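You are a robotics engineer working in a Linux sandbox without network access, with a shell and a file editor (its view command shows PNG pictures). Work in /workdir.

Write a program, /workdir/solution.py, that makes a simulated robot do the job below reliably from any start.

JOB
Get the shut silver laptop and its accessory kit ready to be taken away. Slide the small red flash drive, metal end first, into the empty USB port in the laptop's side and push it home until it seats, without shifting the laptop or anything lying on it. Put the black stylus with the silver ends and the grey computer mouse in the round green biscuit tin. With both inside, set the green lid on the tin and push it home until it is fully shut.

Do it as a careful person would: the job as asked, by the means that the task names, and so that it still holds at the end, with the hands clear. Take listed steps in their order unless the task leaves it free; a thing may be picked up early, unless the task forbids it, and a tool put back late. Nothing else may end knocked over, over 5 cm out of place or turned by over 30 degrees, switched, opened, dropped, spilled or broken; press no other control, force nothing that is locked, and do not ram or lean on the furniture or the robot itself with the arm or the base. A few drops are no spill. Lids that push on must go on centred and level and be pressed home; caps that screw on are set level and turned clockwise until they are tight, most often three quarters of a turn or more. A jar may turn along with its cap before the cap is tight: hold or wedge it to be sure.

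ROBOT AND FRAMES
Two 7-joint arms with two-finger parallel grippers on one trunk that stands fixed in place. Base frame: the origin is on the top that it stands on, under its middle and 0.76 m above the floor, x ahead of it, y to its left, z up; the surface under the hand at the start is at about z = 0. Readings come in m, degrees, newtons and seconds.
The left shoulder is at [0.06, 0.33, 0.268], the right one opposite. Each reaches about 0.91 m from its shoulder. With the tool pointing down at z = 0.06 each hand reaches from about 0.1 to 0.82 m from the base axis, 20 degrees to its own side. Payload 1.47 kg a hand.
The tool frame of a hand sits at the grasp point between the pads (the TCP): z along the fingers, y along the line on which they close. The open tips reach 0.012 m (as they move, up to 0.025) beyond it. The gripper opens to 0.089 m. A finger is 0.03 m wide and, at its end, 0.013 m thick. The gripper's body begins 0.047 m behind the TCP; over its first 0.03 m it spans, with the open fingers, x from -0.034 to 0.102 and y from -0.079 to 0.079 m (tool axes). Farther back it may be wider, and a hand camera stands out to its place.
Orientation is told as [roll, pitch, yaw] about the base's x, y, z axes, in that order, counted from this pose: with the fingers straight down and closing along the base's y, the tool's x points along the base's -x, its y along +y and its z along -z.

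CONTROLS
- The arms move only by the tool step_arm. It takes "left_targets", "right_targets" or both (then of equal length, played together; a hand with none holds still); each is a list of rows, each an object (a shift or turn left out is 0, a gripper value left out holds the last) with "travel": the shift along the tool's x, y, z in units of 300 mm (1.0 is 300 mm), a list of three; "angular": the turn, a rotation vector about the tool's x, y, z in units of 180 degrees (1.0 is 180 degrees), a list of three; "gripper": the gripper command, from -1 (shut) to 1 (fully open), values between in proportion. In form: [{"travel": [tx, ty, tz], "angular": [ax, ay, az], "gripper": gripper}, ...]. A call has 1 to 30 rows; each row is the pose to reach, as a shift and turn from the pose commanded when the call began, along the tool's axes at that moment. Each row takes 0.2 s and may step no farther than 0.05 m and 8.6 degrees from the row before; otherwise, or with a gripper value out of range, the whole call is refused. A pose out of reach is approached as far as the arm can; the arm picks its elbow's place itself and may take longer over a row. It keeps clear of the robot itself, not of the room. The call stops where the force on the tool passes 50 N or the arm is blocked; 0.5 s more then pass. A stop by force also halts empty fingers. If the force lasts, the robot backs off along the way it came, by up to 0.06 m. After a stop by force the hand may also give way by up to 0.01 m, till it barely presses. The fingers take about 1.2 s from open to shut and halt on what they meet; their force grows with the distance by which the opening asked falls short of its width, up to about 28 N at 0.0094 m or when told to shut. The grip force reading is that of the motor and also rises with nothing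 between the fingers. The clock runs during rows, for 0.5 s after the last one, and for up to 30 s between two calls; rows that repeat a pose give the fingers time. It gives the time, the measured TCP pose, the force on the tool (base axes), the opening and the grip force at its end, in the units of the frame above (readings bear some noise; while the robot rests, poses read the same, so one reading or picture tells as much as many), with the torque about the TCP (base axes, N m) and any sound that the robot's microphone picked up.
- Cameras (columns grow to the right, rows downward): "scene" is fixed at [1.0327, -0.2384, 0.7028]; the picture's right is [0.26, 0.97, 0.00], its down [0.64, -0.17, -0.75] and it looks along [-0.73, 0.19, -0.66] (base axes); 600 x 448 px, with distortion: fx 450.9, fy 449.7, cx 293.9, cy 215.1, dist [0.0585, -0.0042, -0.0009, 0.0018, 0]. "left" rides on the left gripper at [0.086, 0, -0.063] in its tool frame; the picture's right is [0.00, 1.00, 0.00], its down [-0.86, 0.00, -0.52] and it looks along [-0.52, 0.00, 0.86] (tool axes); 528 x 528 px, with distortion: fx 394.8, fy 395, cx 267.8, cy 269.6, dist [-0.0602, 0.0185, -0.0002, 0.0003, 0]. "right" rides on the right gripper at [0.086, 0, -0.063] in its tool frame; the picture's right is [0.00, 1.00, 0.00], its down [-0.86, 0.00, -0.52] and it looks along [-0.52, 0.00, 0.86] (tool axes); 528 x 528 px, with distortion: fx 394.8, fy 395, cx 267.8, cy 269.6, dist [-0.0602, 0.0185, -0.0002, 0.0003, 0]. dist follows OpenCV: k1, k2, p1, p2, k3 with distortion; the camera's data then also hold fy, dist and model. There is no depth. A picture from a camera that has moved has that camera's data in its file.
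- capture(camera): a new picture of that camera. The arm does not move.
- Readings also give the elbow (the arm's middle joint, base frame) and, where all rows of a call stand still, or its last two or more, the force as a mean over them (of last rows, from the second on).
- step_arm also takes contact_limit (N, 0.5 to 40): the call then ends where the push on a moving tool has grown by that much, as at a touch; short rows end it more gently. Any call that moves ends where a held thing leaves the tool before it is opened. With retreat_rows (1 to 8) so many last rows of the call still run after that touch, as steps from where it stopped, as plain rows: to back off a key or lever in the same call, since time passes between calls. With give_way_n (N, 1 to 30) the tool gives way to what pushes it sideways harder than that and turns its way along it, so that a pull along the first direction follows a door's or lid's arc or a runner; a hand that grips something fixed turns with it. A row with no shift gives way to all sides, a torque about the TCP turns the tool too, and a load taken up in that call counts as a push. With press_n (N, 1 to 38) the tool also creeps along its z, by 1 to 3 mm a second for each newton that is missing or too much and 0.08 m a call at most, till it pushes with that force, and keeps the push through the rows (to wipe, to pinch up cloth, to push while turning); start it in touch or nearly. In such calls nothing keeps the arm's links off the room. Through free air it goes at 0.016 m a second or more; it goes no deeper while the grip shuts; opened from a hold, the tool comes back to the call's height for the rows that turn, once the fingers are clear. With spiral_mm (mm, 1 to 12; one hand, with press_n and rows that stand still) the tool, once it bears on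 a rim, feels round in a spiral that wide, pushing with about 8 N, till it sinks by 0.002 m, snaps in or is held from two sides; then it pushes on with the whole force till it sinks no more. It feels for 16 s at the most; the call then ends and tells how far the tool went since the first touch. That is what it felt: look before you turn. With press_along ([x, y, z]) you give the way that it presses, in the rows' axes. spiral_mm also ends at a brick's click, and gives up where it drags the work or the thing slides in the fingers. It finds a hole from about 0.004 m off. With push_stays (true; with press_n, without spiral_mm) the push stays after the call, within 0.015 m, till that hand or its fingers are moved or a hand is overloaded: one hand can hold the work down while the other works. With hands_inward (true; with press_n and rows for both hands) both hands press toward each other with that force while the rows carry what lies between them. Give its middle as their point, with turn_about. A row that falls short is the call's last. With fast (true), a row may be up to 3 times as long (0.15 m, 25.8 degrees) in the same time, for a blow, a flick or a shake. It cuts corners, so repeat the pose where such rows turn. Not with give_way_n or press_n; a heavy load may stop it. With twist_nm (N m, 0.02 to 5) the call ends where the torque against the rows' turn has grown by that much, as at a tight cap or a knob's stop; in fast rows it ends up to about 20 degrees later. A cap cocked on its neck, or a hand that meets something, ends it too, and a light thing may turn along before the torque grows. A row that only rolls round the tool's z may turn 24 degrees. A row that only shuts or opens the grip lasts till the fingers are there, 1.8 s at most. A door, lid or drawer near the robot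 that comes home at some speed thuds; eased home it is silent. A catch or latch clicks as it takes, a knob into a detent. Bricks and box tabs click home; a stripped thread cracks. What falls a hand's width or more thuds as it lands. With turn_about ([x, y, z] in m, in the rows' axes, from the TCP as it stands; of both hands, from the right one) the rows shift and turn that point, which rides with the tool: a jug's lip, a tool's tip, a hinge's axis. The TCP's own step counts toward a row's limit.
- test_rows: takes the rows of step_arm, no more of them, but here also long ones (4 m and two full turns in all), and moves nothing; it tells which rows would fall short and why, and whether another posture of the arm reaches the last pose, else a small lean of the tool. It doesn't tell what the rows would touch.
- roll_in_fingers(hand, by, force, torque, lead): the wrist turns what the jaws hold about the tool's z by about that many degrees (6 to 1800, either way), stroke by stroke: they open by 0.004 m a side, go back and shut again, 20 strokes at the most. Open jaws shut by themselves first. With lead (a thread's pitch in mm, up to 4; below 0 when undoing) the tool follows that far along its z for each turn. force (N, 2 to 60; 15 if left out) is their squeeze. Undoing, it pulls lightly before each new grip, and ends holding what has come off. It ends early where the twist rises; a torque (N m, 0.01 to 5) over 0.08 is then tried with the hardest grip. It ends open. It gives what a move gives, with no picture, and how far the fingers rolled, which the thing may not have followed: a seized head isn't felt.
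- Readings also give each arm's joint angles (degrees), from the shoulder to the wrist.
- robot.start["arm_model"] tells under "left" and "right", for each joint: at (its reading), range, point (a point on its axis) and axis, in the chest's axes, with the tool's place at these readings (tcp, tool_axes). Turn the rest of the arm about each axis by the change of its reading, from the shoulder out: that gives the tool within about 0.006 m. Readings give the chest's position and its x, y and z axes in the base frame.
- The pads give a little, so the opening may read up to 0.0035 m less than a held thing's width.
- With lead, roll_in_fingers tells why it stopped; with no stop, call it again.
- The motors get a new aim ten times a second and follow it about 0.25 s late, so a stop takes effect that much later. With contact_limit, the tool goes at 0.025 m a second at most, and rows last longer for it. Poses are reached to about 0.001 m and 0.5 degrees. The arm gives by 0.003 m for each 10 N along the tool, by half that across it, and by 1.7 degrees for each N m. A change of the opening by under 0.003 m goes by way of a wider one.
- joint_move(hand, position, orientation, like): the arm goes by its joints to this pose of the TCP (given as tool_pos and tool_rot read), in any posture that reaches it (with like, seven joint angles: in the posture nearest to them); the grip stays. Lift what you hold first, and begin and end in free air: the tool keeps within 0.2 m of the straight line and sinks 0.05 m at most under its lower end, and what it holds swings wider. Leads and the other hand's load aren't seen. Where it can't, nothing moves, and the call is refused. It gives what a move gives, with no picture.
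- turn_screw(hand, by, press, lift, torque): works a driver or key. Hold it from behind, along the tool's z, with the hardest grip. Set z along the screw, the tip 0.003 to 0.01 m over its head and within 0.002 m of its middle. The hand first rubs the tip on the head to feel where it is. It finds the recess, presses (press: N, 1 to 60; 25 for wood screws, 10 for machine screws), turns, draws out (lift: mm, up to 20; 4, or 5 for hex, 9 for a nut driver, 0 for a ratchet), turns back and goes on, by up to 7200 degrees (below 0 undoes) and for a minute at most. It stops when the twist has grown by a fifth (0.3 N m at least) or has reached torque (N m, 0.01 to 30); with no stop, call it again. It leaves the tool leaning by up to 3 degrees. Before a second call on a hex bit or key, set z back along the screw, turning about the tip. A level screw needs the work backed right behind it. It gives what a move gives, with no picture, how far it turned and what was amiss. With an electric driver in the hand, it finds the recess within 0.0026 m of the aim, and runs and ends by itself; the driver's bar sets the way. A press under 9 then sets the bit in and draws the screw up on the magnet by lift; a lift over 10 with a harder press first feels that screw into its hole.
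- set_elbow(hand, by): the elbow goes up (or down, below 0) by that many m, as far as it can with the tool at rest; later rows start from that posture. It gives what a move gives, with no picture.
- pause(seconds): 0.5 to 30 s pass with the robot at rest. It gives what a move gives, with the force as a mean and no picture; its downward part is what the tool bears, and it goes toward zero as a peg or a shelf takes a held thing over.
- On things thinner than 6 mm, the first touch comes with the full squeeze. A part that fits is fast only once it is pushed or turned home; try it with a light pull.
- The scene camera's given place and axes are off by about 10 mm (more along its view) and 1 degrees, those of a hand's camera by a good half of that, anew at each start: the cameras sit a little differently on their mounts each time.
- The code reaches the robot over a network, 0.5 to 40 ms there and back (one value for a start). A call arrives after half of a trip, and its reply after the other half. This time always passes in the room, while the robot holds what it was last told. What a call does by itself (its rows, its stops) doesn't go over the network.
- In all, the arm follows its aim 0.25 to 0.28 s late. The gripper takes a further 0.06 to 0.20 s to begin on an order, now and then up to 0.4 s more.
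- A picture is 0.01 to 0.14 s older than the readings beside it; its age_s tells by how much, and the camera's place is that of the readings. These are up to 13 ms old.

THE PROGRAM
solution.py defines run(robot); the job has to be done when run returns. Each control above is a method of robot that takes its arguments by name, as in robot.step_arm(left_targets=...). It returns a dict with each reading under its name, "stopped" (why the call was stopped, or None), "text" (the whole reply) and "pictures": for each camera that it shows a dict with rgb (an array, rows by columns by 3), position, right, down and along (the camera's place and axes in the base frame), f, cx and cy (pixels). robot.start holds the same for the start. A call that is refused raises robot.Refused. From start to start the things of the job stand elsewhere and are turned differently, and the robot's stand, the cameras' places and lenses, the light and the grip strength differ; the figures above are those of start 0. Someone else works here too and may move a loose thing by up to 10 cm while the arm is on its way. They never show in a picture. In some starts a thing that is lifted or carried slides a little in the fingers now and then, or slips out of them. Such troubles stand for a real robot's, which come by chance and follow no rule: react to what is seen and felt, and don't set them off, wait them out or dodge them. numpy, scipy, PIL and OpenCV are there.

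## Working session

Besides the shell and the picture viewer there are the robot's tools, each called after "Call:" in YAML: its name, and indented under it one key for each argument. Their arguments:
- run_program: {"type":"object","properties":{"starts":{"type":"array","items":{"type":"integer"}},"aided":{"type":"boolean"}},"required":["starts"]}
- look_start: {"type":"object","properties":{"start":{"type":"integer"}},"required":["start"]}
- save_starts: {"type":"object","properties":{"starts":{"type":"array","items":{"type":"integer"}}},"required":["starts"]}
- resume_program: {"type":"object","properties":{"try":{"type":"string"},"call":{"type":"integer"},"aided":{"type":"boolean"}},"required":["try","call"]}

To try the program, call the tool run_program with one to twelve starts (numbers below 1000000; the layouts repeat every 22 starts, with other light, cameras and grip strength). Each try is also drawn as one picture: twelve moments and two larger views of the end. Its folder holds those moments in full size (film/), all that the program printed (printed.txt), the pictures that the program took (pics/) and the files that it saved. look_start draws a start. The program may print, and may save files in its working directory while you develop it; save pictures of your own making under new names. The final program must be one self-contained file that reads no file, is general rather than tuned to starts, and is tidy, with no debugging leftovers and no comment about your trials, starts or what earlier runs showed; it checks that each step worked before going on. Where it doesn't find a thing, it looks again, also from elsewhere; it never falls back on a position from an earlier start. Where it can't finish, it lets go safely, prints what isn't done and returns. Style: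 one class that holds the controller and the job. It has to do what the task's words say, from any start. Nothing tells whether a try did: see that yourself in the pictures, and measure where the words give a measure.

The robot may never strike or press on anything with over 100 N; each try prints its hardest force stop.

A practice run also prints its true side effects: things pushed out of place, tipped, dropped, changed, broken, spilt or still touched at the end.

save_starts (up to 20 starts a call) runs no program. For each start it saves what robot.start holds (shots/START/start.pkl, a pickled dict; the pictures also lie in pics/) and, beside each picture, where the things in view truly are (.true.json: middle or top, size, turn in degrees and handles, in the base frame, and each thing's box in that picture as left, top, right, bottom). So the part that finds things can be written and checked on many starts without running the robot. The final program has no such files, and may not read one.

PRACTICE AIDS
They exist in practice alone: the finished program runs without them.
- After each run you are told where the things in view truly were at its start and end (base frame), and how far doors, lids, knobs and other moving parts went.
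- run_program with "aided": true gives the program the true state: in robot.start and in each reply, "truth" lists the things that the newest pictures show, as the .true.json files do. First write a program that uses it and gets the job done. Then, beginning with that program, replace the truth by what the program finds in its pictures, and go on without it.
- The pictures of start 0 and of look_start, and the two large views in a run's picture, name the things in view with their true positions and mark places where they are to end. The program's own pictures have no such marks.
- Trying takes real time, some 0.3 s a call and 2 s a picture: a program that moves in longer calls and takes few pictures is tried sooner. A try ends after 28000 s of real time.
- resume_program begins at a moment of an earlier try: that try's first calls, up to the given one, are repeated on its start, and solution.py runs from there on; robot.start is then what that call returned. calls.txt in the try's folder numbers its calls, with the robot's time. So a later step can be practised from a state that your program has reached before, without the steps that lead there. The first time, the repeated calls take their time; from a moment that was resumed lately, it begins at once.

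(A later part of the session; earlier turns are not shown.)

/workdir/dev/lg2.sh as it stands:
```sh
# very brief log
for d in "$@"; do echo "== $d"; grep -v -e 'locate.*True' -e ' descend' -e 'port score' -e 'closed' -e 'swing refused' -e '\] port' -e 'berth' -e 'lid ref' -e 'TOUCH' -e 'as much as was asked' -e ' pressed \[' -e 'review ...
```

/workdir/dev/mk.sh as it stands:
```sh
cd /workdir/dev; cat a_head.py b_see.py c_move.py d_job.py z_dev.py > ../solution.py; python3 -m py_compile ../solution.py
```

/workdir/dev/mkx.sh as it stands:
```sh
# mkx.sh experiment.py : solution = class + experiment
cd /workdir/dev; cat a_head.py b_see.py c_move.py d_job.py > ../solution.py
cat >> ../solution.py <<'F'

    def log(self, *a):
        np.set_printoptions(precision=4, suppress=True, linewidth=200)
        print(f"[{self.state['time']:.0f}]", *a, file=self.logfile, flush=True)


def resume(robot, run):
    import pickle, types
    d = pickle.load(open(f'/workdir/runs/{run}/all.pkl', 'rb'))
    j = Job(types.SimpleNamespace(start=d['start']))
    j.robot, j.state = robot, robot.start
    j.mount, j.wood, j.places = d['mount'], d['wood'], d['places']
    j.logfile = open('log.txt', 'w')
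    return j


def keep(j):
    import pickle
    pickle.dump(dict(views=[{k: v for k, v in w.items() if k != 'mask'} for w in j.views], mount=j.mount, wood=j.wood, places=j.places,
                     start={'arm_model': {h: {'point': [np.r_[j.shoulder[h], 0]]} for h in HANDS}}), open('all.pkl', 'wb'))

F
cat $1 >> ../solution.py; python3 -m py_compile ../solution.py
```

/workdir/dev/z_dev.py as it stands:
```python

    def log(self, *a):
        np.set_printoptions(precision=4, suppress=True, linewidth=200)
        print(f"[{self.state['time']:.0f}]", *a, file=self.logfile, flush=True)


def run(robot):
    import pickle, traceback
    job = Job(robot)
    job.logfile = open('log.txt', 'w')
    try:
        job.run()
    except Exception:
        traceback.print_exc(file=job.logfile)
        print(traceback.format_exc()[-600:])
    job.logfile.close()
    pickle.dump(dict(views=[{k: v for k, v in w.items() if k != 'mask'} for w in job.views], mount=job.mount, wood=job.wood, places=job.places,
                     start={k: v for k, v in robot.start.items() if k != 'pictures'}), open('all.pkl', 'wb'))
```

Call:
run_program:
  starts: [102,104,106,107,109,92,95,97,105,108,101,89]

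```text
start 102: the program ran to its end; ended at 408 s after 252 calls; force stops 0; side effects: none; picture: runs/025_start102/film.png
truly, at the start (base frame, m): stylus middle [0.38, -0.257, 0.005], turned 83.0 degrees; tin top [0.23, -0.03, 0.004], turned -82.0 degrees; computer mouse middle [0.142, -0.203, 0.019], turned 71.0 degrees; biscuit tin middle [0.23, -0.03, 0.043], turned -82.0 degrees; mug middle [0.48, -0.31, 0.053], turned 115.0 degrees; memory card middle [0.342, -0.215, 0.001], turned -20.0 degrees; stylus stand middle [0.575, -0.21, 0.025], turned -90.0 degrees; pencil middle [0.669, -0.244, 0.089], turned -9.0 degrees; flash drive middle [0.486, -0.02, 0.004], turned -90.0 degrees; kitchen scale tare button middle [0.503, 0.235, 0.06], slid to -0.0 (shut 0.0, open 0.002); coaster middle [0.487, -0.326, 0.003], turned -90.0 degrees; pen middle [0.683, -0.272, 0.075], turned 49.0 degrees; marker pen middle [0.697, -0.233, 0.072], turned 37.0 degrees; pen middle [0.719, -0.228, 0.075], turned -132.0 degrees; pen middle [0.709, -0.276, 0.075], turned 111.0 degrees; pencil middle [0.732, -0.255, 0.089], turned 170.0 degrees
truly, at the end (base frame, m): biscuit tin middle [0.229, -0.029, 0.043], turned -82.0 degrees; memory card middle [0.625, 0.098, 0.009], turned 5.0 degrees; flash drive middle [0.654, 0.082, 0.009], turned 5.0 degrees; kitchen scale tare button middle [0.503, 0.235, 0.06], slid to -0.0 (shut 0.0, open 0.002); kitchen scale middle [0.589, 0.29, 0.053], turned -90.0 degrees; notebook middle [0.59, 0.29, 0.037], turned 0.0 degrees; laptop lid middle [0.548, 0.25, 0.014], turned to -0.0 degrees (shut 0.0, open 105.0); laptop middle [0.55, 0.25, 0.007], turned -85.0 degrees; notebook middle [0.59, 0.29, 0.025], turned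 0.0 degrees; pencil middle [0.669, -0.244, 0.089], turned -9.0 degrees; pen middle [0.719, -0.228, 0.075], turned -132.0 degrees; marker pen middle [0.697, -0.233, 0.072], turned 37.0 degrees; stylus stand middle [0.575, -0.21, 0.025], turned -90.0 degrees; pencil middle [0.732, -0.255, 0.089], turned 170.0 degrees; pen middle [0.683, -0.272, 0.075], turned 49.0 degrees; pen pot middle [0.7, -0.25, 0.049], turned -70.0 degrees
truly, parts that move: kitchen scale tare button slides from 0 (shut) to 2 (open) mm: -0 at the start, -0 to -0 on the way, -0 at the end; laptop lid turns from 0 (shut) to 105 (open) degrees: -0 at the start, -0 to -0 on the way, -0 at the end; kitchen timer dial turns from 0 (shut) to 355 (open) degrees: 0 at the start, 0 to 0 on the way, 0 at the end
The drive is plugged in, and the tin is shut with the stylus and the mouse inside.

start 104: the program ran to its end; ended at 331 s after 181 calls; force stops 0; side effects: none; picture: runs/025_start104/film.png
truly, at the start (base frame, m): stylus middle [0.205, -0.243, 0.005], turned -177.0 degrees; tin top [0.253, 0.037, 0.004], turned -31.0 degrees; computer mouse middle [0.299, -0.156, 0.019], turned 105.0 degrees; biscuit tin middle [0.253, 0.037, 0.043], turned -31.0 degrees; memory card middle [0.342, -0.315, 0.001], turned -20.0 degrees; flash drive middle [0.486, -0.12, 0.004], turned -90.0 degrees; mug middle [0.48, -0.41, 0.053], turned 115.0 degrees; kitchen scale tare button middle [0.503, 0.135, 0.06], slid to -0.0 (shut 0.0, open 0.002); stylus stand middle [0.575, -0.31, 0.025], turned -90.0 degrees; pencil middle [0.669, -0.344, 0.089], turned -9.0 degrees; coaster middle [0.487, -0.426, 0.003], turned -90.0 degrees; stylus middle [0.262, -0.41, 0.005], turned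 -82.0 degrees; pen middle [0.683, -0.372, 0.075], turned 49.0 degrees; kitchen scale middle [0.589, 0.19, 0.053], turned -90.0 degrees; marker pen middle [0.697, -0.333, 0.072], turned 37.0 degrees; laptop lid middle [0.548, 0.15, 0.014], turned to -0.0 degrees (shut 0.0, open 105.0)
truly, at the end (base frame, m): biscuit tin middle [0.253, 0.037, 0.043], turned -31.0 degrees; memory card middle [0.625, -0.002, 0.009], turned 5.0 degrees; flash drive middle [0.654, -0.018, 0.009], turned 5.0 degrees; kitchen scale tare button middle [0.503, 0.135, 0.06], slid to -0.0 (shut 0.0, open 0.002); kitchen scale middle [0.589, 0.19, 0.053], turned -90.0 degrees; laptop lid middle [0.548, 0.15, 0.014], turned to -0.0 degrees (shut 0.0, open 105.0); notebook middle [0.59, 0.19, 0.037], turned 0.0 degrees; laptop middle [0.55, 0.15, 0.007], turned -85.0 degrees; notebook middle [0.59, 0.19, 0.025], turned 0.0 degrees; pencil middle [0.669, -0.344, 0.089], turned -9.0 degrees; pen middle [0.719, -0.328, 0.075], turned -132.0 degrees; marker pen middle [0.697, -0.333, 0.072], turned 37.0 degrees; pencil middle [0.732, -0.355, 0.089], turned 170.0 degrees; stylus stand middle [0.575, -0.31, 0.025], turned -90.0 degrees; pen middle [0.683, -0.372, 0.075], turned 49.0 degrees; pen middle [0.709, -0.376, 0.075], turned 111.0 degrees
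truly, parts that move: kitchen scale tare button slides from 0 (shut) to 2 (open) mm: -0 at the start, -0 to -0 on the way, -0 at the end; laptop lid turns from 0 (shut) to 105 (open) degrees: -0 at the start, -0 to -0 on the way, -0 at the end; kitchen timer dial turns from 0 (shut) to 355 (open) degrees: 0 at the start, 0 to 0 on the way, 0 at the end
The drive is plugged in, and the tin is shut with the stylus and the mouse inside.

start 106: the program ran to its end; ended at 347 s after 201 calls; force stops 0; side effects: none; picture: runs/025_start106/film.png
truly, at the start (base frame, m): stylus middle [0.542, -0.245, 0.005], turned 3.0 degrees; tin top [0.226, 0.079, 0.004], turned -8.0 degrees; computer mouse middle [0.107, -0.143, 0.019], turned 125.0 degrees; biscuit tin middle [0.226, 0.079, 0.043], turned -8.0 degrees; flash drive middle [0.486, -0.12, 0.004], turned -90.0 degrees; memory card middle [0.342, -0.315, 0.001], turned -20.0 degrees; stylus stand middle [0.575, -0.31, 0.025], turned -90.0 degrees; kitchen scale tare button middle [0.503, 0.135, 0.06], slid to -0.0 (shut 0.0, open 0.002); mug middle [0.48, -0.41, 0.053], turned 115.0 degrees; pencil middle [0.669, -0.344, 0.089], turned -9.0 degrees; memory card middle [0.625, -0.002, 0.009], turned 5.0 degrees; coaster middle [0.487, -0.426, 0.003], turned -90.0 degrees; lid middle [0.28, 0.31, 0.017], turned -90.0 degrees; marker pen middle [0.697, -0.333, 0.072], turned 37.0 degrees; pen middle [0.683, -0.372, 0.075], turned 49.0 degrees; kitchen scale middle [0.589, 0.19, 0.053], turned -90.0 degrees
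truly, at the end (base frame, m): biscuit tin middle [0.227, 0.078, 0.043], turned -8.0 degrees; memory card middle [0.625, -0.002, 0.009], turned 5.0 degrees; flash drive middle [0.654, -0.018, 0.009], turned 5.0 degrees; kitchen scale tare button middle [0.503, 0.135, 0.06], slid to -0.0 (shut 0.0, open 0.002); kitchen scale middle [0.589, 0.19, 0.053], turned -90.0 degrees; laptop lid middle [0.548, 0.15, 0.014], turned to -0.0 degrees (shut 0.0, open 105.0); notebook middle [0.59, 0.19, 0.037], turned 0.0 degrees; laptop middle [0.55, 0.15, 0.007], turned -85.0 degrees; notebook middle [0.59, 0.19, 0.025], turned 0.0 degrees; pencil middle [0.669, -0.344, 0.089], turned -9.0 degrees; pen middle [0.719, -0.328, 0.075], turned -132.0 degrees; marker pen middle [0.697, -0.333, 0.072], turned 37.0 degrees; stylus stand middle [0.575, -0.31, 0.025], turned -90.0 degrees; pen middle [0.683, -0.372, 0.075], turned 49.0 degrees; pen pot middle [0.7, -0.35, 0.049], turned -70.0 degrees; charging cord middle [0.373, 0.634, 0.002]
truly, parts that move: kitchen scale tare button slides from 0 (shut) to 2 (open) mm: -0 at the start, -0 to -0 on the way, -0 at the end; laptop lid turns from 0 (shut) to 105 (open) degrees: -0 at the start, -0 to -0 on the way, -0 at the end; kitchen timer dial turns from 0 (shut) to 355 (open) degrees: 0 at the start, 0 to 0 on the way, 0 at the end
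The drive is plugged in, and the tin is shut with the stylus and the mouse inside.

start 107: the program ran to its end; ended at 363 s after 214 calls; force stops 0; side effects: none; picture: runs/025_start107/film.png
truly, at the start (base frame, m): stylus middle [0.351, -0.169, 0.005], turned -164.0 degrees; tin top [0.226, 0.061, 0.004], turned 167.0 degrees; computer mouse middle [0.178, -0.172, 0.019], turned 134.0 degrees; biscuit tin middle [0.226, 0.061, 0.043], turned 167.0 degrees; kitchen scale tare button middle [0.503, 0.135, 0.06], slid to -0.0 (shut 0.0, open 0.002); flash drive middle [0.486, -0.12, 0.004], turned -90.0 degrees; kitchen scale middle [0.589, 0.19, 0.053], turned -90.0 degrees; notebook middle [0.59, 0.19, 0.037], turned 0.0 degrees; memory card middle [0.342, -0.315, 0.001], turned -20.0 degrees; laptop lid middle [0.548, 0.15, 0.014], turned to -0.0 degrees (shut 0.0, open 105.0); stylus stand middle [0.575, -0.31, 0.025], turned -90.0 degrees; notebook middle [0.59, 0.19, 0.025], turned 0.0 degrees; laptop middle [0.55, 0.15, 0.007], turned -85.0 degrees; lid middle [0.28, 0.31, 0.017], turned -90.0 degrees; mug middle [0.48, -0.41, 0.053], turned 115.0 degrees; pencil middle [0.669, -0.344, 0.089], turned -9.0 degrees
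truly, at the end (base frame, m): biscuit tin middle [0.225, 0.06, 0.043], turned 167.0 degrees; memory card middle [0.624, -0.002, 0.009], turned 5.0 degrees; flash drive middle [0.653, -0.018, 0.009], turned 5.0 degrees; kitchen scale tare button middle [0.503, 0.135, 0.06], slid to -0.0 (shut 0.0, open 0.002); kitchen scale middle [0.589, 0.19, 0.053], turned -90.0 degrees; laptop lid middle [0.548, 0.15, 0.014], turned to -0.0 degrees (shut 0.0, open 105.0); notebook middle [0.589, 0.19, 0.037], turned 0.0 degrees; laptop middle [0.55, 0.15, 0.007], turned -85.0 degrees; notebook middle [0.59, 0.19, 0.025], turned 0.0 degrees; stylus stand middle [0.575, -0.31, 0.025], turned -90.0 degrees; pen pot middle [0.7, -0.35, 0.049], turned -70.0 degrees; charging cord middle [0.373, 0.634, 0.002]
truly, parts that move: kitchen scale tare button slides from 0 (shut) to 2 (open) mm: -0 at the start, -0 to -0 on the way, -0 at the end; laptop lid turns from 0 (shut) to 105 (open) degrees: -0 at the start, -0 to -0 on the way, -0 at the end; kitchen timer dial turns from 0 (shut) to 355 (open) degrees: 0 at the start, 0 to 0 on the way, 0 at the end
The drive is plugged in, and the tin is shut with the stylus and the mouse inside.

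start 109: the program ran to its end; ended at 490 s after 269 calls; force stops 0; side effects: none; picture: runs/025_start109/film.png
truly, at the start (base frame, m): stylus middle [0.396, -0.109, 0.005], turned -138.0 degrees; computer mouse middle [0.035, -0.144, 0.019], turned 18.0 degrees; biscuit tin middle [0.234, 0.103, 0.043], turned 91.0 degrees; kitchen scale tare button middle [0.503, 0.235, 0.06], slid to -0.0 (shut 0.0, open 0.002); flash drive middle [0.486, -0.02, 0.004], turned -90.0 degrees; kitchen scale middle [0.589, 0.29, 0.053], turned -90.0 degrees; laptop lid middle [0.548, 0.25, 0.014], turned to -0.0 degrees (shut 0.0, open 105.0); notebook middle [0.59, 0.29, 0.037], turned 0.0 degrees; memory card middle [0.342, -0.215, 0.001], turned -20.0 degrees; laptop middle [0.55, 0.25, 0.007], turned -85.0 degrees; notebook middle [0.59, 0.29, 0.025], turned 0.0 degrees; lid middle [0.28, 0.41, 0.017], turned -90.0 degrees; stylus stand middle [0.575, -0.21, 0.025], turned -90.0 degrees; mug middle [0.48, -0.31, 0.053], turned 115.0 degrees; pencil middle [0.669, -0.244, 0.089], turned -9.0 degrees; memory card middle [0.625, 0.098, 0.009], turned 5.0 degrees
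truly, at the end (base frame, m): biscuit tin middle [0.235, 0.103, 0.043], turned 91.0 degrees; memory card middle [0.625, 0.099, 0.009], turned 5.0 degrees; flash drive middle [0.654, 0.082, 0.009], turned 5.0 degrees; kitchen scale tare button middle [0.503, 0.235, 0.06], slid to -0.0 (shut 0.0, open 0.002); kitchen scale middle [0.589, 0.29, 0.053], turned -90.0 degrees; notebook middle [0.589, 0.29, 0.037], turned 0.0 degrees; laptop lid middle [0.548, 0.25, 0.014], turned to -0.0 degrees (shut 0.0, open 105.0); laptop middle [0.55, 0.25, 0.007], turned -85.0 degrees; notebook middle [0.59, 0.29, 0.025], turned 0.0 degrees; pencil middle [0.669, -0.244, 0.089], turned -9.0 degrees; pen middle [0.719, -0.228, 0.075], turned -132.0 degrees; marker pen middle [0.697, -0.233, 0.072], turned 37.0 degrees; stylus stand middle [0.575, -0.21, 0.025], turned -90.0 degrees; lid middle [0.235, 0.103, 0.088], turned -91.0 degrees; pen pot middle [0.7, -0.249, 0.049], turned -70.0 degrees
truly, parts that move: kitchen scale tare button slides from 0 (shut) to 2 (open) mm: -0 at the start, -0 to -0 on the way, -0 at the end; laptop lid turns from 0 (shut) to 105 (open) degrees: -0 at the start, -0 to -0 on the way, -0 at the end; kitchen timer dial turns from 0 (shut) to 355 (open) degrees: 0 at the start, 0 to 0 on the way, 0 at the end
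The drive is plugged in, and the tin is shut with the stylus and the mouse inside.

start 92: the program ran to its end; ended at 406 s after 217 calls; force stops 0; side effects: none; picture: runs/025_start92/film.png
truly, at the start (base frame, m): stylus middle [0.343, 0.005, 0.005], turned -88.0 degrees; computer mouse middle [0.455, -0.281, 0.019], turned -98.0 degrees; biscuit tin middle [0.208, -0.008, 0.043], turned 83.0 degrees; kitchen scale tare button middle [0.503, 0.135, 0.06], slid to -0.0 (shut 0.0, open 0.002); kitchen scale middle [0.589, 0.19, 0.053], turned -90.0 degrees; notebook middle [0.59, 0.19, 0.037], turned 0.0 degrees; laptop lid middle [0.548, 0.15, 0.014], turned to -0.0 degrees (shut 0.0, open 105.0); notebook middle [0.59, 0.19, 0.025], turned 0.0 degrees; laptop middle [0.55, 0.15, 0.007], turned -85.0 degrees; lid middle [0.28, 0.31, 0.017], turned -90.0 degrees; flash drive middle [0.486, -0.12, 0.004], turned -90.0 degrees; memory card middle [0.342, -0.315, 0.001], turned -20.0 degrees; memory card middle [0.625, -0.002, 0.009], turned 5.0 degrees; mug middle [0.48, -0.41, 0.053], turned 115.0 degrees; stylus stand middle [0.575, -0.31, 0.025], turned -90.0 degrees; stylus middle [0.262, -0.41, 0.005], turned -82.0 degrees
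truly, at the end (base frame, m): biscuit tin middle [0.208, -0.008, 0.043], turned 83.0 degrees; memory card middle [0.625, -0.002, 0.009], turned 5.0 degrees; flash drive middle [0.654, -0.018, 0.009], turned 5.0 degrees; kitchen scale tare button middle [0.503, 0.135, 0.06], slid to -0.0 (shut 0.0, open 0.002); kitchen scale middle [0.589, 0.19, 0.053], turned -90.0 degrees; folded glasses middle [0.228, 0.87, 0.021], turned -86.0 degrees; laptop lid middle [0.548, 0.15, 0.014], turned to -0.0 degrees (shut 0.0, open 105.0); notebook middle [0.59, 0.19, 0.037], turned 0.0 degrees; laptop middle [0.55, 0.15, 0.007], turned -85.0 degrees; notebook middle [0.59, 0.19, 0.025], turned 0.0 degrees; pencil middle [0.669, -0.344, 0.089], turned -9.0 degrees; pen middle [0.719, -0.328, 0.075], turned -132.0 degrees; marker pen middle [0.697, -0.333, 0.072], turned 37.0 degrees; power bank middle [0.315, 0.77, 0.012], turned -90.0 degrees; pencil middle [0.732, -0.355, 0.089], turned 170.0 degrees; stylus stand middle [0.575, -0.31, 0.025], turned -90.0 degrees
truly, parts that move: kitchen scale tare button slides from 0 (shut) to 2 (open) mm: -0 at the start, -0 to -0 on the way, -0 at the end; laptop lid turns from 0 (shut) to 105 (open) degrees: -0 at the start, -0 to -0 on the way, -0 at the end; kitchen timer dial turns from 0 (shut) to 355 (open) degrees: 0 at the start, 0 to 0 on the way, 0 at the end
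The drive is plugged in, and the tin is shut with the stylus and the mouse inside.

start 95: the program ran to its end; ended at 430 s after 264 calls; force stops 0; side effects: none; picture: runs/025_start95/film.png
truly, at the start (base frame, m): stylus middle [0.523, -0.15, 0.005], turned -39.0 degrees; tin top [0.24, 0.078, 0.004], turned 101.0 degrees; computer mouse middle [0.032, -0.205, 0.019], turned 70.0 degrees; biscuit tin middle [0.24, 0.078, 0.043], turned 101.0 degrees; kitchen scale tare button middle [0.453, 0.185, 0.06], slid to -0.0 (shut 0.0, open 0.002); flash drive middle [0.436, -0.07, 0.004], turned -90.0 degrees; kitchen scale middle [0.539, 0.24, 0.053], turned -90.0 degrees; laptop lid middle [0.498, 0.2, 0.014], turned to -0.0 degrees (shut 0.0, open 105.0); memory card middle [0.292, -0.265, 0.001], turned -20.0 degrees; notebook middle [0.54, 0.24, 0.037], turned 0.0 degrees; laptop middle [0.5, 0.2, 0.007], turned -85.0 degrees; notebook middle [0.54, 0.24, 0.025], turned 0.0 degrees; stylus stand middle [0.525, -0.26, 0.025], turned -90.0 degrees; mug middle [0.43, -0.36, 0.053], turned 115.0 degrees; pencil middle [0.619, -0.294, 0.089], turned -9.0 degrees; memory card middle [0.575, 0.048, 0.009], turned 5.0 degrees
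truly, at the end (base frame, m): biscuit tin middle [0.242, 0.077, 0.043], turned 102.0 degrees; memory card middle [0.575, 0.048, 0.009], turned 5.0 degrees; flash drive middle [0.604, 0.032, 0.009], turned 5.0 degrees; kitchen scale tare button middle [0.453, 0.185, 0.06], slid to -0.0 (shut 0.0, open 0.002); kitchen scale middle [0.539, 0.24, 0.053], turned -90.0 degrees; notebook middle [0.54, 0.24, 0.037], turned 0.0 degrees; laptop lid middle [0.498, 0.2, 0.014], turned to -0.0 degrees (shut 0.0, open 105.0); laptop middle [0.5, 0.2, 0.007], turned -85.0 degrees; notebook middle [0.54, 0.24, 0.025], turned 0.0 degrees; lid middle [0.242, 0.077, 0.088], turned -91.0 degrees; pencil middle [0.619, -0.294, 0.089], turned -9.0 degrees; pen middle [0.669, -0.278, 0.075], turned -132.0 degrees; marker pen middle [0.647, -0.283, 0.072], turned 37.0 degrees; stylus stand middle [0.525, -0.26, 0.025], turned -90.0 degrees; pencil middle [0.682, -0.305, 0.089], turned 170.0 degrees; pen middle [0.633, -0.322, 0.075], turned 49.0 degrees
truly, parts that move: kitchen scale tare button slides from 0 (shut) to 2 (open) mm: -0 at the start, -0 to -0 on the way, -0 at the end; laptop lid turns from 0 (shut) to 105 (open) degrees: -0 at the start, -0 to -0 on the way, -0 at the end; kitchen timer dial turns from 0 (shut) to 355 (open) degrees: 0 at the start, 0 to 0 on the way, 0 at the end
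The drive is plugged in, and the tin is shut with the stylus and the mouse inside.

start 97: the program ran to its end; ended at 355 s after 292 calls; force stops 0; side effects: none; picture: runs/025_start97/film.png
truly, at the start (base frame, m): stylus middle [0.576, -0.193, 0.005], turned -48.0 degrees; tin top [0.204, 0.061, 0.004], turned -114.0 degrees; computer mouse middle [0.073, -0.194, 0.019], turned 179.0 degrees; biscuit tin middle [0.204, 0.061, 0.043], turned -114.0 degrees; kitchen scale tare button middle [0.453, 0.135, 0.06], slid to -0.0 (shut 0.0, open 0.002); kitchen scale middle [0.539, 0.19, 0.053], turned -90.0 degrees; notebook middle [0.54, 0.19, 0.037], turned 0.0 degrees; notebook middle [0.54, 0.19, 0.025], turned 0.0 degrees; laptop lid middle [0.498, 0.15, 0.014], turned to -0.0 degrees (shut 0.0, open 105.0); laptop middle [0.5, 0.15, 0.007], turned -85.0 degrees; flash drive middle [0.436, -0.12, 0.004], turned -90.0 degrees; lid middle [0.23, 0.31, 0.017], turned -90.0 degrees; memory card middle [0.292, -0.315, 0.001], turned -20.0 degrees; mug middle [0.43, -0.41, 0.053], turned 115.0 degrees; memory card middle [0.575, -0.002, 0.009], turned 5.0 degrees; stylus stand middle [0.525, -0.31, 0.025], turned -90.0 degrees
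truly, at the end (base frame, m): biscuit tin middle [0.204, 0.061, 0.043], turned -113.0 degrees; flash drive middle [0.604, -0.018, 0.009], turned 5.0 degrees; memory card middle [0.575, -0.002, 0.009], turned 5.0 degrees; kitchen scale tare button middle [0.453, 0.135, 0.06], slid to -0.0 (shut 0.0, open 0.002); folded glasses middle [0.178, 0.87, 0.021], turned -86.0 degrees; kitchen scale middle [0.539, 0.19, 0.053], turned -90.0 degrees; laptop lid middle [0.498, 0.15, 0.014], turned to -0.0 degrees (shut 0.0, open 105.0); notebook middle [0.54, 0.19, 0.037], turned 0.0 degrees; laptop middle [0.5, 0.15, 0.007], turned -85.0 degrees; power bank middle [0.265, 0.77, 0.012], turned -90.0 degrees; notebook middle [0.54, 0.19, 0.025], turned 0.0 degrees; pencil middle [0.619, -0.344, 0.089], turned -9.0 degrees; pen middle [0.669, -0.328, 0.075], turned -132.0 degrees; marker pen middle [0.647, -0.333, 0.072], turned 37.0 degrees; pencil middle [0.682, -0.355, 0.089], turned 170.0 degrees; stylus stand middle [0.525, -0.31, 0.025], turned -90.0 degrees
truly, parts that move: kitchen scale tare button slides from 0 (shut) to 2 (open) mm: -0 at the start, -0 to -0 on the way, -0 at the end; laptop lid turns from 0 (shut) to 105 (open) degrees: -0 at the start, -0 to -0 on the way, -0 at the end; kitchen timer dial turns from 0 (shut) to 355 (open) degrees: 0 at the start, 0 to 0 on the way, 0 at the end
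The drive is plugged in, and the tin is shut with the stylus and the mouse inside.

start 105: the program ran to its end; ended at 336 s after 192 calls; force stops 1, the hardest at 50 N; side effects: none; picture: runs/025_start105/film.png
truly, at the start (base frame, m): stylus middle [0.507, -0.067, 0.005], turned 43.0 degrees; computer mouse middle [0.058, -0.186, 0.019], turned -30.0 degrees; biscuit tin middle [0.173, 0.007, 0.043], turned 99.0 degrees; kitchen scale tare button middle [0.453, 0.285, 0.06], slid to -0.0 (shut 0.0, open 0.002); kitchen scale middle [0.539, 0.34, 0.053], turned -90.0 degrees; laptop lid middle [0.498, 0.3, 0.014], turned to -0.0 degrees (shut 0.0, open 105.0); notebook middle [0.54, 0.34, 0.037], turned 0.0 degrees; laptop middle [0.5, 0.3, 0.007], turned -85.0 degrees; notebook middle [0.54, 0.34, 0.025], turned 0.0 degrees; memory card middle [0.575, 0.148, 0.009], turned 5.0 degrees; flash drive middle [0.436, 0.03, 0.004], turned -90.0 degrees; mug middle [0.43, -0.26, 0.053], turned 115.0 degrees; pencil middle [0.619, -0.194, 0.089], turned -9.0 degrees; memory card middle [0.292, -0.165, 0.001], turned -20.0 degrees; stylus stand middle [0.525, -0.16, 0.025], turned -90.0 degrees; pen middle [0.633, -0.222, 0.075], turned 49.0 degrees
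truly, at the end (base frame, m): biscuit tin middle [0.173, 0.007, 0.043], turned 99.0 degrees; memory card middle [0.575, 0.148, 0.009], turned 5.0 degrees; flash drive middle [0.604, 0.132, 0.009], turned 5.0 degrees; kitchen scale tare button middle [0.453, 0.285, 0.06], slid to -0.0 (shut 0.0, open 0.002); kitchen scale middle [0.539, 0.34, 0.053], turned -90.0 degrees; notebook middle [0.54, 0.34, 0.037], turned 0.0 degrees; laptop lid middle [0.498, 0.3, 0.014], turned to -0.0 degrees (shut 0.0, open 105.0); laptop middle [0.5, 0.3, 0.007], turned -85.0 degrees; notebook middle [0.54, 0.34, 0.025], turned 0.0 degrees; pencil middle [0.619, -0.194, 0.089], turned -9.0 degrees; pen middle [0.669, -0.178, 0.075], turned -132.0 degrees; marker pen middle [0.647, -0.183, 0.072], turned 37.0 degrees; stylus stand middle [0.525, -0.16, 0.025], turned -90.0 degrees; pen middle [0.633, -0.222, 0.075], turned 49.0 degrees; pen pot middle [0.65, -0.199, 0.049], turned -70.0 degrees
truly, parts that move: kitchen scale tare button slides from 0 (shut) to 2 (open) mm: -0 at the start, -0 to -0 on the way, -0 at the end; laptop lid turns from 0 (shut) to 105 (open) degrees: -0 at the start, -0 to -0 on the way, -0 at the end; kitchen timer dial turns from 0 (shut) to 355 (open) degrees: 0 at the start, 0 to 0 on the way, 0 at the end
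The drive is plugged in, and the tin is shut with the stylus and the mouse inside.

start 108: the program ran to its end; ended at 375 s after 218 calls; force stops 0; side effects: none; picture: runs/025_start108/film.png
truly, at the start (base frame, m): stylus middle [0.187, -0.223, 0.005], turned -119.0 degrees; computer mouse middle [0.459, -0.246, 0.019], turned 27.0 degrees; biscuit tin middle [0.162, 0.024, 0.043], turned -90.0 degrees; kitchen scale tare button middle [0.503, 0.135, 0.06], slid to -0.0 (shut 0.0, open 0.002); kitchen scale middle [0.589, 0.19, 0.053], turned -90.0 degrees; notebook middle [0.59, 0.19, 0.037], turned 0.0 degrees; laptop lid middle [0.548, 0.15, 0.014], turned to -0.0 degrees (shut 0.0, open 105.0); notebook middle [0.59, 0.19, 0.025], turned 0.0 degrees; laptop middle [0.55, 0.15, 0.007], turned -85.0 degrees; lid middle [0.28, 0.31, 0.017], turned -90.0 degrees; memory card middle [0.342, -0.315, 0.001], turned -20.0 degrees; flash drive middle [0.486, -0.12, 0.004], turned -90.0 degrees; memory card middle [0.625, -0.002, 0.009], turned 5.0 degrees; mug middle [0.48, -0.41, 0.053], turned 115.0 degrees; stylus middle [0.262, -0.41, 0.005], turned -82.0 degrees; stylus stand middle [0.575, -0.31, 0.025], turned -90.0 degrees
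truly, at the end (base frame, m): biscuit tin middle [0.162, 0.024, 0.043], turned -90.0 degrees; memory card middle [0.625, -0.002, 0.009], turned 5.0 degrees; flash drive middle [0.654, -0.018, 0.009], turned 5.0 degrees; kitchen scale tare button middle [0.503, 0.135, 0.06], slid to -0.0 (shut 0.0, open 0.002); kitchen scale middle [0.589, 0.19, 0.053], turned -90.0 degrees; laptop lid middle [0.548, 0.15, 0.014], turned to -0.0 degrees (shut 0.0, open 105.0); notebook middle [0.59, 0.19, 0.037], turned 0.0 degrees; laptop middle [0.55, 0.15, 0.007], turned -85.0 degrees; notebook middle [0.59, 0.19, 0.025], turned 0.0 degrees; pencil middle [0.669, -0.344, 0.089], turned -9.0 degrees; pen middle [0.719, -0.328, 0.075], turned -132.0 degrees; marker pen middle [0.697, -0.333, 0.072], turned 37.0 degrees; pencil middle [0.732, -0.355, 0.089], turned 170.0 degrees; stylus stand middle [0.575, -0.31, 0.025], turned -90.0 degrees; pen middle [0.683, -0.372, 0.075], turned 49.0 degrees; pen middle [0.709, -0.376, 0.075], turned 111.0 degrees
truly, parts that move: kitchen scale tare button slides from 0 (shut) to 2 (open) mm: -0 at the start, -0 to -0 on the way, -0 at the end; laptop lid turns from 0 (shut) to 105 (open) degrees: -0 at the start, -0 to -0 on the way, -0 at the end; kitchen timer dial turns from 0 (shut) to 355 (open) degrees: 0 at the start, 0 to 0 on the way, 0 at the end
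The drive is plugged in, and the tin is shut with the stylus and the mouse inside.

start 101: the program ran to its end; ended at 432 s after 270 calls; force stops 0; side effects: none; picture: runs/025_start101/film.png
truly, at the start (base frame, m): stylus middle [0.169, 0.017, 0.005], turned -150.0 degrees; tin top [0.307, 0.209, 0.004], turned -178.0 degrees; computer mouse middle [0.151, -0.206, 0.019], turned 121.0 degrees; biscuit tin middle [0.307, 0.209, 0.043], turned -178.0 degrees; pencil middle [0.669, -0.144, 0.089], turned -9.0 degrees; flash drive middle [0.486, 0.08, 0.004], turned -90.0 degrees; stylus stand middle [0.575, -0.11, 0.025], turned -90.0 degrees; marker pen middle [0.697, -0.133, 0.072], turned 37.0 degrees; pen middle [0.719, -0.128, 0.075], turned -132.0 degrees; pen middle [0.683, -0.172, 0.075], turned 49.0 degrees; pencil middle [0.732, -0.155, 0.089], turned 170.0 degrees; pen middle [0.709, -0.176, 0.075], turned 111.0 degrees; mug middle [0.48, -0.21, 0.053], turned 115.0 degrees; kitchen scale tare button middle [0.503, 0.335, 0.06], slid to -0.0 (shut 0.0, open 0.002); pen pot middle [0.7, -0.149, 0.049], turned -70.0 degrees; lid middle [0.28, 0.51, 0.017], turned -90.0 degrees
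truly, at the end (base frame, m): biscuit tin middle [0.31, 0.21, 0.043], turned -178.0 degrees; memory card middle [0.624, 0.199, 0.009], turned 5.0 degrees; flash drive middle [0.653, 0.182, 0.009], turned 5.0 degrees; kitchen scale tare button middle [0.502, 0.336, 0.06], slid to -0.0 (shut 0.0, open 0.002); kitchen scale middle [0.589, 0.39, 0.053], turned -90.0 degrees; notebook middle [0.589, 0.39, 0.037], turned 0.0 degrees; laptop lid middle [0.548, 0.351, 0.014], turned to -0.0 degrees (shut 0.0, open 105.0); laptop middle [0.549, 0.351, 0.007], turned -85.0 degrees; notebook middle [0.589, 0.391, 0.025], turned 0.0 degrees; lid middle [0.31, 0.21, 0.088], turned -90.0 degrees; pencil middle [0.669, -0.144, 0.089], turned -9.0 degrees; pen middle [0.719, -0.128, 0.075], turned -132.0 degrees; marker pen middle [0.697, -0.133, 0.072], turned 37.0 degrees; stylus stand middle [0.575, -0.11, 0.025], turned -90.0 degrees; pencil middle [0.732, -0.155, 0.089], turned 170.0 degrees; pen middle [0.683, -0.172, 0.075], turned 49.0 degrees
truly, parts that move: kitchen scale tare button slides from 0 (shut) to 2 (open) mm: -0 at the start, -0 to -0 on the way, -0 at the end; laptop lid turns from 0 (shut) to 105 (open) degrees: -0 at the start, -0 to -0 on the way, -0 at the end; kitchen timer dial turns from 0 (shut) to 355 (open) degrees: 0 at the start, 0 to 0 on the way, 0 at the end
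The drive is plugged in, and the tin is shut with the stylus and the mouse inside.

start 89: the program ran to its end; ended at 363 s after 205 calls; force stops 0; side effects: none; picture: runs/025_start89/film.png
truly, at the start (base frame, m): stylus middle [0.42, -0.522, 0.005], turned -180.0 degrees; computer mouse middle [0.165, -0.528, 0.019], turned -109.0 degrees; biscuit tin middle [0.191, -0.124, 0.043], turned -168.0 degrees; kitchen scale tare button middle [0.503, -0.065, 0.06], slid to -0.0 (shut 0.0, open 0.002); kitchen scale middle [0.589, -0.01, 0.053], turned -90.0 degrees; laptop lid middle [0.548, -0.05, 0.014], turned to -0.0 degrees (shut 0.0, open 105.0); notebook middle [0.59, -0.01, 0.037], turned 0.0 degrees; laptop middle [0.55, -0.05, 0.007], turned -85.0 degrees; notebook middle [0.59, -0.01, 0.025], turned 0.0 degrees; memory card middle [0.625, -0.202, 0.009], turned 5.0 degrees; mug middle [0.48, -0.61, 0.053], turned 115.0 degrees; pencil middle [0.669, -0.544, 0.089], turned -9.0 degrees; flash drive middle [0.486, -0.32, 0.004], turned -90.0 degrees; stylus stand middle [0.575, -0.51, 0.025], turned -90.0 degrees; lid middle [0.28, 0.11, 0.017], turned -90.0 degrees; memory card middle [0.342, -0.515, 0.001], turned -20.0 degrees
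truly, at the end (base frame, m): biscuit tin middle [0.191, -0.124, 0.043], turned -168.0 degrees; memory card middle [0.625, -0.202, 0.009], turned 5.0 degrees; flash drive middle [0.654, -0.218, 0.009], turned 5.0 degrees; kitchen scale tare button middle [0.503, -0.065, 0.06], slid to -0.0 (shut 0.0, open 0.002); kitchen scale middle [0.589, -0.01, 0.053], turned -90.0 degrees; laptop lid middle [0.548, -0.05, 0.014], turned to -0.0 degrees (shut 0.0, open 105.0); notebook middle [0.59, -0.01, 0.037], turned 0.0 degrees; laptop middle [0.55, -0.05, 0.007], turned -85.0 degrees; folded glasses middle [0.228, 0.67, 0.021], turned -86.0 degrees; notebook middle [0.59, -0.01, 0.025], turned 0.0 degrees; glasses case middle [0.28, 0.85, 0.02], turned -80.0 degrees; pencil middle [0.669, -0.544, 0.089], turned -9.0 degrees; stylus stand middle [0.575, -0.51, 0.025], turned -90.0 degrees; power bank middle [0.315, 0.57, 0.012], turned -90.0 degrees
truly, parts that move: kitchen scale tare button slides from 0 (shut) to 2 (open) mm: -0 at the start, -0 to -0 on the way, -0 at the end; laptop lid turns from 0 (shut) to 105 (open) degrees: -0 at the start, -0 to -0 on the way, -0 at the end
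The drive is plugged in, and the tin is shut with the stylus and the mouse inside.
```

```bash
cd /workdir && cat > dev/lg3.sh <<'E'
# only what is unusual
for d in "$@"; do echo "== $d $(grep -c '\] approach' $d/log.txt) approaches"; grep -e 'left the tool' -e 'set down' -e 'False \[' -e 'False None' -e TROUBLE -e Error -e 'lid pushed' -e 'lid pressed' -e 'draw clear' -e 'in tin [a-z]* 0\.[0-8]' -e 'out of reach' -e blocked -e 'passed' $d/log.txt | sed 's/  */ /g; s/stopped in row [0-9]* ([a-z]* hand): //; s/\(\.[0-9]\{4\}\)[0-9]*/\1/g; s/; the commanded pose is now the//' | cut -c1-110; done
E
sh dev/lg3.sh runs/025_*
```

```text
== runs/025_start101 6 approaches
[137] set down drive True 0.0146
[190] set down drive True 0.0153
[403] lid pushed [ 0.0006 -0.0008 0.0033 -0.1 0.3 0.2 ] True
[409] lid pressed 0.0004
== runs/025_start102 6 approaches
[298] stop left [ 0.3224 0.3504 0.1748 -149.9 -0.1 0.3 ] the held thing left the tool thud
[298] set down lid False 0.0
[336] stop left [ 0.3175 0.3596 0.1755 -150.1 -0.1 0.1 ] the held thing left the tool None
[336] set down lid False 0.0001
[388] lid pushed [ 0.0003 0.0013 0.0023 0. -0.1 0.7 ] True
[394] lid pressed 0.0001
== runs/025_start104 4 approaches
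[309] lid pushed [ 0.0008 -0.0006 -0.0001 0.1 0.1 0.1 ] True
[315] lid pressed 0.0006
== runs/025_start105 4 approaches
[221] stop left [ 0.1692 -0.1584 0.2639 56.7 9.3 11.9 ] the arm was blocked (arm near the other arm); the comm
[242] draw clear [-0.0001 0.0056]
[309] lid pushed [ 0.0007 -0.0008 0. 0. 0. 0. ] True
[315] lid pressed -0.0001
== runs/025_start106 5 approaches
[145] set down drive True 0.0148
[325] lid pushed [ 0.0017 -0.0008 -0.0003 0.1 0.4 0.1 ] True
[330] lid pressed 0.0005
== runs/025_start107 5 approaches
[146] set down drive True 0.0151
[341] lid pushed [ 0.0008 -0.0011 0.0001 0. 0.2 0.1 ] True
[346] lid pressed -0.0004
== runs/025_start108 5 approaches
[146] set down drive True 0.0145
[353] lid pushed [ 0.0003 -0.001 -0.0002 0. 0. 0.1 ] True
[358] lid pressed 0.0006
== runs/025_start109 7 approaches
[154] set down drive True 0.015
[210] set down drive True 0.015
[265] set down drive True 0.0151
[462] lid pushed [ 0.0006 -0.0009 0.0023 -0. -0.2 -0. ] True
[468] lid pressed 0.0001
== runs/025_start89 5 approaches
[137] set down drive True 0.0149
[340] lid pushed [ 0.0001 -0.0007 0.0004 0. 0.2 -0. ] True
[345] lid pressed 0.0006
== runs/025_start92 6 approaches
[229] locate stylus False [ 0.3411 0.0126 91.8525]
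[380] lid pushed [ 0.0011 -0. -0.0002 0.1 0.1 0. ] True
[386] lid pressed 0.0004
== runs/025_start95 7 approaches
[136] set down drive True 0.0148
[266] locate mouse False [ 0.0328 -0.2047 157.2967]
[346] draw clear [0.0223 0.0039]
[349] stop left [ 0.2317 0.3582 0.0712 -179.7 -12. 0.3 ] the held thing left the tool None
[349] set down lid False 0.0002
[387] draw clear [0.0218 0.0037]
[402] lid pushed [-0.0007 -0.0007 0.0017 0.2 -0.5 0.9 ] True
[408] lid pressed -0.0002
== runs/025_start97 5 approaches
[234] locate mouse False [ 0.0715 -0.1938 86.6112] 0.32/0.47
[272] locate tin False [0.204 0.0615 0. ]
[318] draw clear [ 0.0229 -0.0028]
[331] lid pushed [-0.0001 -0.0002 -0.0002 -0.1 -0.2 -0.1 ] True
[337] lid pressed 0.0004
```

```bash
cd /workdir && sed -n '/in tin stylus/,/closed mouse/p' runs/025_start105/log.txt | sed 's/np.float64//g; s/  */ /g' | cut -c1-190; awk '$2>195 && $2<232' runs/025_start105/calls.txt | grep -v test_rows | tr '\n' ';'; echo; grep -e 'at port' -e depth -e ' pressed \[' -e 'port score' runs/025_start101/log.txt runs/025_start109/log.txt runs/025_start107/log.txt -h | sed 's/  */ /g; s/\(\.[0-9]\{4\}\)[0-9]*/\1/g' | cut -c1-200; cat runs/025_start105/printed.txt | head
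```

```text
[203] in tin stylus 1.0 [ 0.044 0.001 72. ]
[212] locate mouse True [ 0.0592 -0.1878 57.761 ] 0.94/0.87 0.62/0.87
[215] swing refused left [ 0.0604 -0.1859 0.27 57.761 12. 0. ]
[218] swing refused left [ 0.0604 -0.1859 0.27 57.761 12. 0. ]
[221] stop left [ 0.1692 -0.1584 0.2639 56.7 9.3 11.9 ] stopped in row 1 (left hand): the arm was blocked (arm near the other arm); the commanded None
[228] approach mouse left (0.012, 0, 12, 0) ((0.24), (0.7), (0.035)) [ 67. -2. 20. 115. 9. 57. -40.]
[231] locate mouse True [ 0.0582 -0.1884 57.2285] 0.93/0.90 0.62/0.90
[231] descend mouse shift [-0.8263 -0.6944 0. -0.5325 0. 0. ]
[239] locate mouse True [ 0.0584 -0.1891 56.1579] 0.82/0.85 0.62/0.85
[239] descend mouse shift [ 0.3828 -0.8087 0. -1.0707 0. 0. ]
[242] closed mouse 0.0604 [ 0.0657 -0.1767 0.0274 57.4 12. 0.4 ]
108 197.2 s step_arm;109 199.7 s joint_move;110 201.8 s step_arm;111 202.8 s pause;112 202.9 s capture;113 207.6 s joint_move;114 211.1 s joint_move;115 212.1 s pause;116 212.1 s capture;117 215.4 s step_arm;120 218.1 s joint_move;123 220.4 s joint_move;125 221.1 s step_arm;126 222.6 s step_arm;127 225.5 s joint_move;128 228.0 s joint_move;130 230.3 s step_arm;131 231.3 s pause;132 231.3 s capture;
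[91] port score 1.5927 -0.0886 0.0094
[137] at port: slide -0.3670 1.7804 [ 0.0004 -0.0005 0.0005 0.377 -0.4 -0.1 ]
[170] at port: slide -0.3761 0.4519 [ 0.0009 0.0005 0.0003 -0.023 0.1 0.3 ]
[170] port score 1.3058 0.0002 0.0088
[189] pressed [ 0.66 0.1513 0.0335 94.6 -0.1 3.4 ] None [[0.78, -6.83, -0.14], [0.0045, 0.0007, -0.0012]]
[189] depth -0.0012 [ 0.6522 0.1967 95.023 ]
[224] at port: slide 0.4436 0.2278 [-0.0003 0.0007 -0.0006 0.177 0. 0. ]
[224] port score 1.1476 0.0012 0.0090
[231] pressed [ 0.6551 0.1644 0.0328 96. 1.8 -0.6 ] snap it sank and bears again, or is held from two sides [[0.06, -5.23, -1.42], [0.0014, 0.0131, -0.0001]]
[231] depth 0.0118 [ 0.6507 0.1966 95.023 ]
[403] pressed [ 0.3102 0.2095 0.119 -149.9 0. 0.4 ] snap it sank and bears again, or is held from two sides [[-1.29, 0.43, 2.53], [-0.0004, -0.0003, -0.0012]]
[409] pressed [ 0.3115 0.2079 0.1123 -150. 0.1 0.4 ] None [[-5.58, -0.02, 14.88]]
[93] port score 1.6740 -0.0882 0.0110
[135] at port: slide -0.4216 0.4937 [ 0.0005 0.0006 -0.0001 -0.1602 0.1 -0.1 ]
[135] port score 0.0235 -0.0009 0.0092
[152] pressed [ 0.6549 0.0618 0.0368 95. 2.3 1.4 ] None it sank and bears again, or is held from two sides [[1.51, -6.32, 0.0], [0.0001, 0.0115, 0.0035]]
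[152] depth 0.0088 None
[210] at port: slide -0.1947 nan [ 0.0007 0.0005 -0.0001 -0.0602 -0.1 0. ]
[265] at port: slide -0.2719 -2.3283 [ 0.001 0.0015 0.0004 -0.2602 -0.1 -0.2 ]
[297] at port: slide 0.0149 0.2450 [ 0.0003 -0.0003 -0.0003 -0.3602 0.2 0.2 ]
[297] port score 0.1132 -0.0009 0.0082
[306] pressed [ 0.655 0.0623 0.0318 94.4 0.7 0.8 ] snap it sank and bears again, or is held from two sides [[1.43, -5.6, 0.47], [-0.0006, 0.0122, -0.0011]]
[306] depth 0.0101 None
[462] pressed [ 0.2358 0.1031 0.1169 -149.9 -0.5 0.2 ] snap [[-4.9, 1.99, 10.5]]
[468] pressed [ 0.2374 0.1022 0.1122 -150. -0.2 0.3 ] None [[-3.36, 2.17, 14.76]]
[93] port score 1.4811 -0.0878 0.0094
[146] at port: slide 0.1968 1.4062 [-0.0004 0.0002 0.0006 0.114 0. 0.1 ]
[181] at port: slide -0.4232 0.2172 [-0.0004 0.0006 0. -0.086 -0. 0.1 ]
[181] port score 0.2235 -0.0009 0.0084
[188] pressed [ 0.6532 -0.0369 0.0336 94.2 0.6 1.6 ] snap it sank and bears again, or is held from two side [[1.38, -4.93, -0.09], [-0.0022, 0.0121, 0.0014]]
[188] depth 0.0112 None
[341] pressed [ 0.2261 0.0599 0.116 -179.7 0.1 0.3 ] snap [[-0.78, 6.64, 10.79]]
[346] pressed [ 0.2259 0.0581 0.1113 -179.8 0. 0.4 ] None [[-4.19, 3.68, 15.1]]
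The drive is plugged in, and the tin is shut with the stylus and the mouse inside.
```

```bash
cd /workdir && cat > dev/x1.py <<'E'
def run(robot):
    j = resume(robot, '025_start105')
    j.log(robot.start['text'][:1500])
    for c in ('scene', 'left'):
        cv2.imwrite(f'v_{c}.png', robot.capture(camera=c)['pictures'][c]['rgb'][..., ::-1])
E
sh dev/mkx.sh x1.py
```

```text
(no output)
```

Call:
resume_program:
  try: "025_start105"
  call: 123

```text
start 105: the program ran to its end; ended at 225 s after 2 calls; force stops 0; side effects: none; picture: runs/026_start105/film.png
truly, at the start (base frame, m): stylus middle [0.507, -0.067, 0.005], turned 43.0 degrees; computer mouse middle [0.058, -0.186, 0.019], turned -30.0 degrees; biscuit tin middle [0.173, 0.007, 0.043], turned 99.0 degrees; kitchen scale tare button middle [0.453, 0.285, 0.06], slid to -0.0 (shut 0.0, open 0.002); kitchen scale middle [0.539, 0.34, 0.053], turned -90.0 degrees; laptop lid middle [0.498, 0.3, 0.014], turned to -0.0 degrees (shut 0.0, open 105.0); notebook middle [0.54, 0.34, 0.037], turned 0.0 degrees; laptop middle [0.5, 0.3, 0.007], turned -85.0 degrees; notebook middle [0.54, 0.34, 0.025], turned 0.0 degrees; memory card middle [0.575, 0.148, 0.009], turned 5.0 degrees; flash drive middle [0.436, 0.03, 0.004], turned -90.0 degrees; mug middle [0.43, -0.26, 0.053], turned 115.0 degrees; pencil middle [0.619, -0.194, 0.089], turned -9.0 degrees; memory card middle [0.292, -0.165, 0.001], turned -20.0 degrees; stylus stand middle [0.525, -0.16, 0.025], turned -90.0 degrees; pen middle [0.633, -0.222, 0.075], turned 49.0 degrees
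truly, at the end (base frame, m): stylus middle [0.214, 0.01, 0.009], turned 70.0 degrees; tin top [0.173, 0.007, 0.004], turned 99.0 degrees; computer mouse middle [0.058, -0.186, 0.019], turned -30.0 degrees; biscuit tin middle [0.173, 0.007, 0.043], turned 99.0 degrees; memory card middle [0.292, -0.165, 0.001], turned -20.0 degrees; stylus middle [0.212, -0.26, 0.005], turned -82.0 degrees; mug middle [0.43, -0.26, 0.053], turned 115.0 degrees; coaster middle [0.438, -0.276, 0.003], turned -90.0 degrees; stylus stand middle [0.525, -0.16, 0.025], turned -90.0 degrees; pencil middle [0.619, -0.194, 0.089], turned -9.0 degrees; teaspoon middle [0.45, -0.355, 0.007], turned -6.0 degrees; pen middle [0.633, -0.222, 0.075], turned 49.0 degrees
truly, parts that move: kitchen scale tare button slides from 0 (shut) to 2 (open) mm: -0 at the start, -0 to -0 on the way, -0 at the end; laptop lid turns from 0 (shut) to 105 (open) degrees: -0 at the start, -0 to -0 on the way, -0 at the end
```

```bash
cd /workdir && sh dev/mk.sh; d=$(ls -d runs/026*); cat $d/log.txt; python3 -c "
import cv2,numpy as np
a=cv2.imread('$d/v_scene.png'); b=cv2.resize(cv2.imread('$d/v_left.png'),(448,448)); cv2.imwrite('dev/m.png',np.hstack([a,b]))"
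```

```text
[224] time: 224.4
left_tool_pos: [0.2458, -0.1044, 0.2708]
left_tool_rot: [-7.2, -0.5, 71.4]
left_ft_force: [-1.4, -0.8, 0.3]
left_torque: [0.06, -0.13, 0.01]
left_grip_width: 0.0847
left_grip_force: 0.0
left_joint angles: [57.1, -4.2, 12.0, 115.7, -5.6, 64.3, -37.4]
left_elbow: [0.0684, 0.3009, 0.5655]
right_tool_pos: [0.1196, -0.7704, 0.3402]
right_tool_rot: [-0.1, 0.1, 95.1]
right_ft_force: [0.5, -0.5, -0.3]
right_torque: [0.01, -0.01, 0.01]
right_grip_width: 0.0891
right_grip_force: 0.1
right_joint angles: [-79.4, -6.8, -2.7, 106.0, -0.3, 80.7, 2.9]
right_elbow: [0.0615, -0.3469, 0.5659]
chest position: [-0.0003, -0.0, 0.268]
chest axes: [[1.0, -0.0001, 0.0001], [0.0001, 1.0, 0.0], [-0.0001, 0.0, 1.0]]
stops so far: 1
stopped (left hand): the arm was blocked (arm near the other arm); the commanded pose is now the measured one
```

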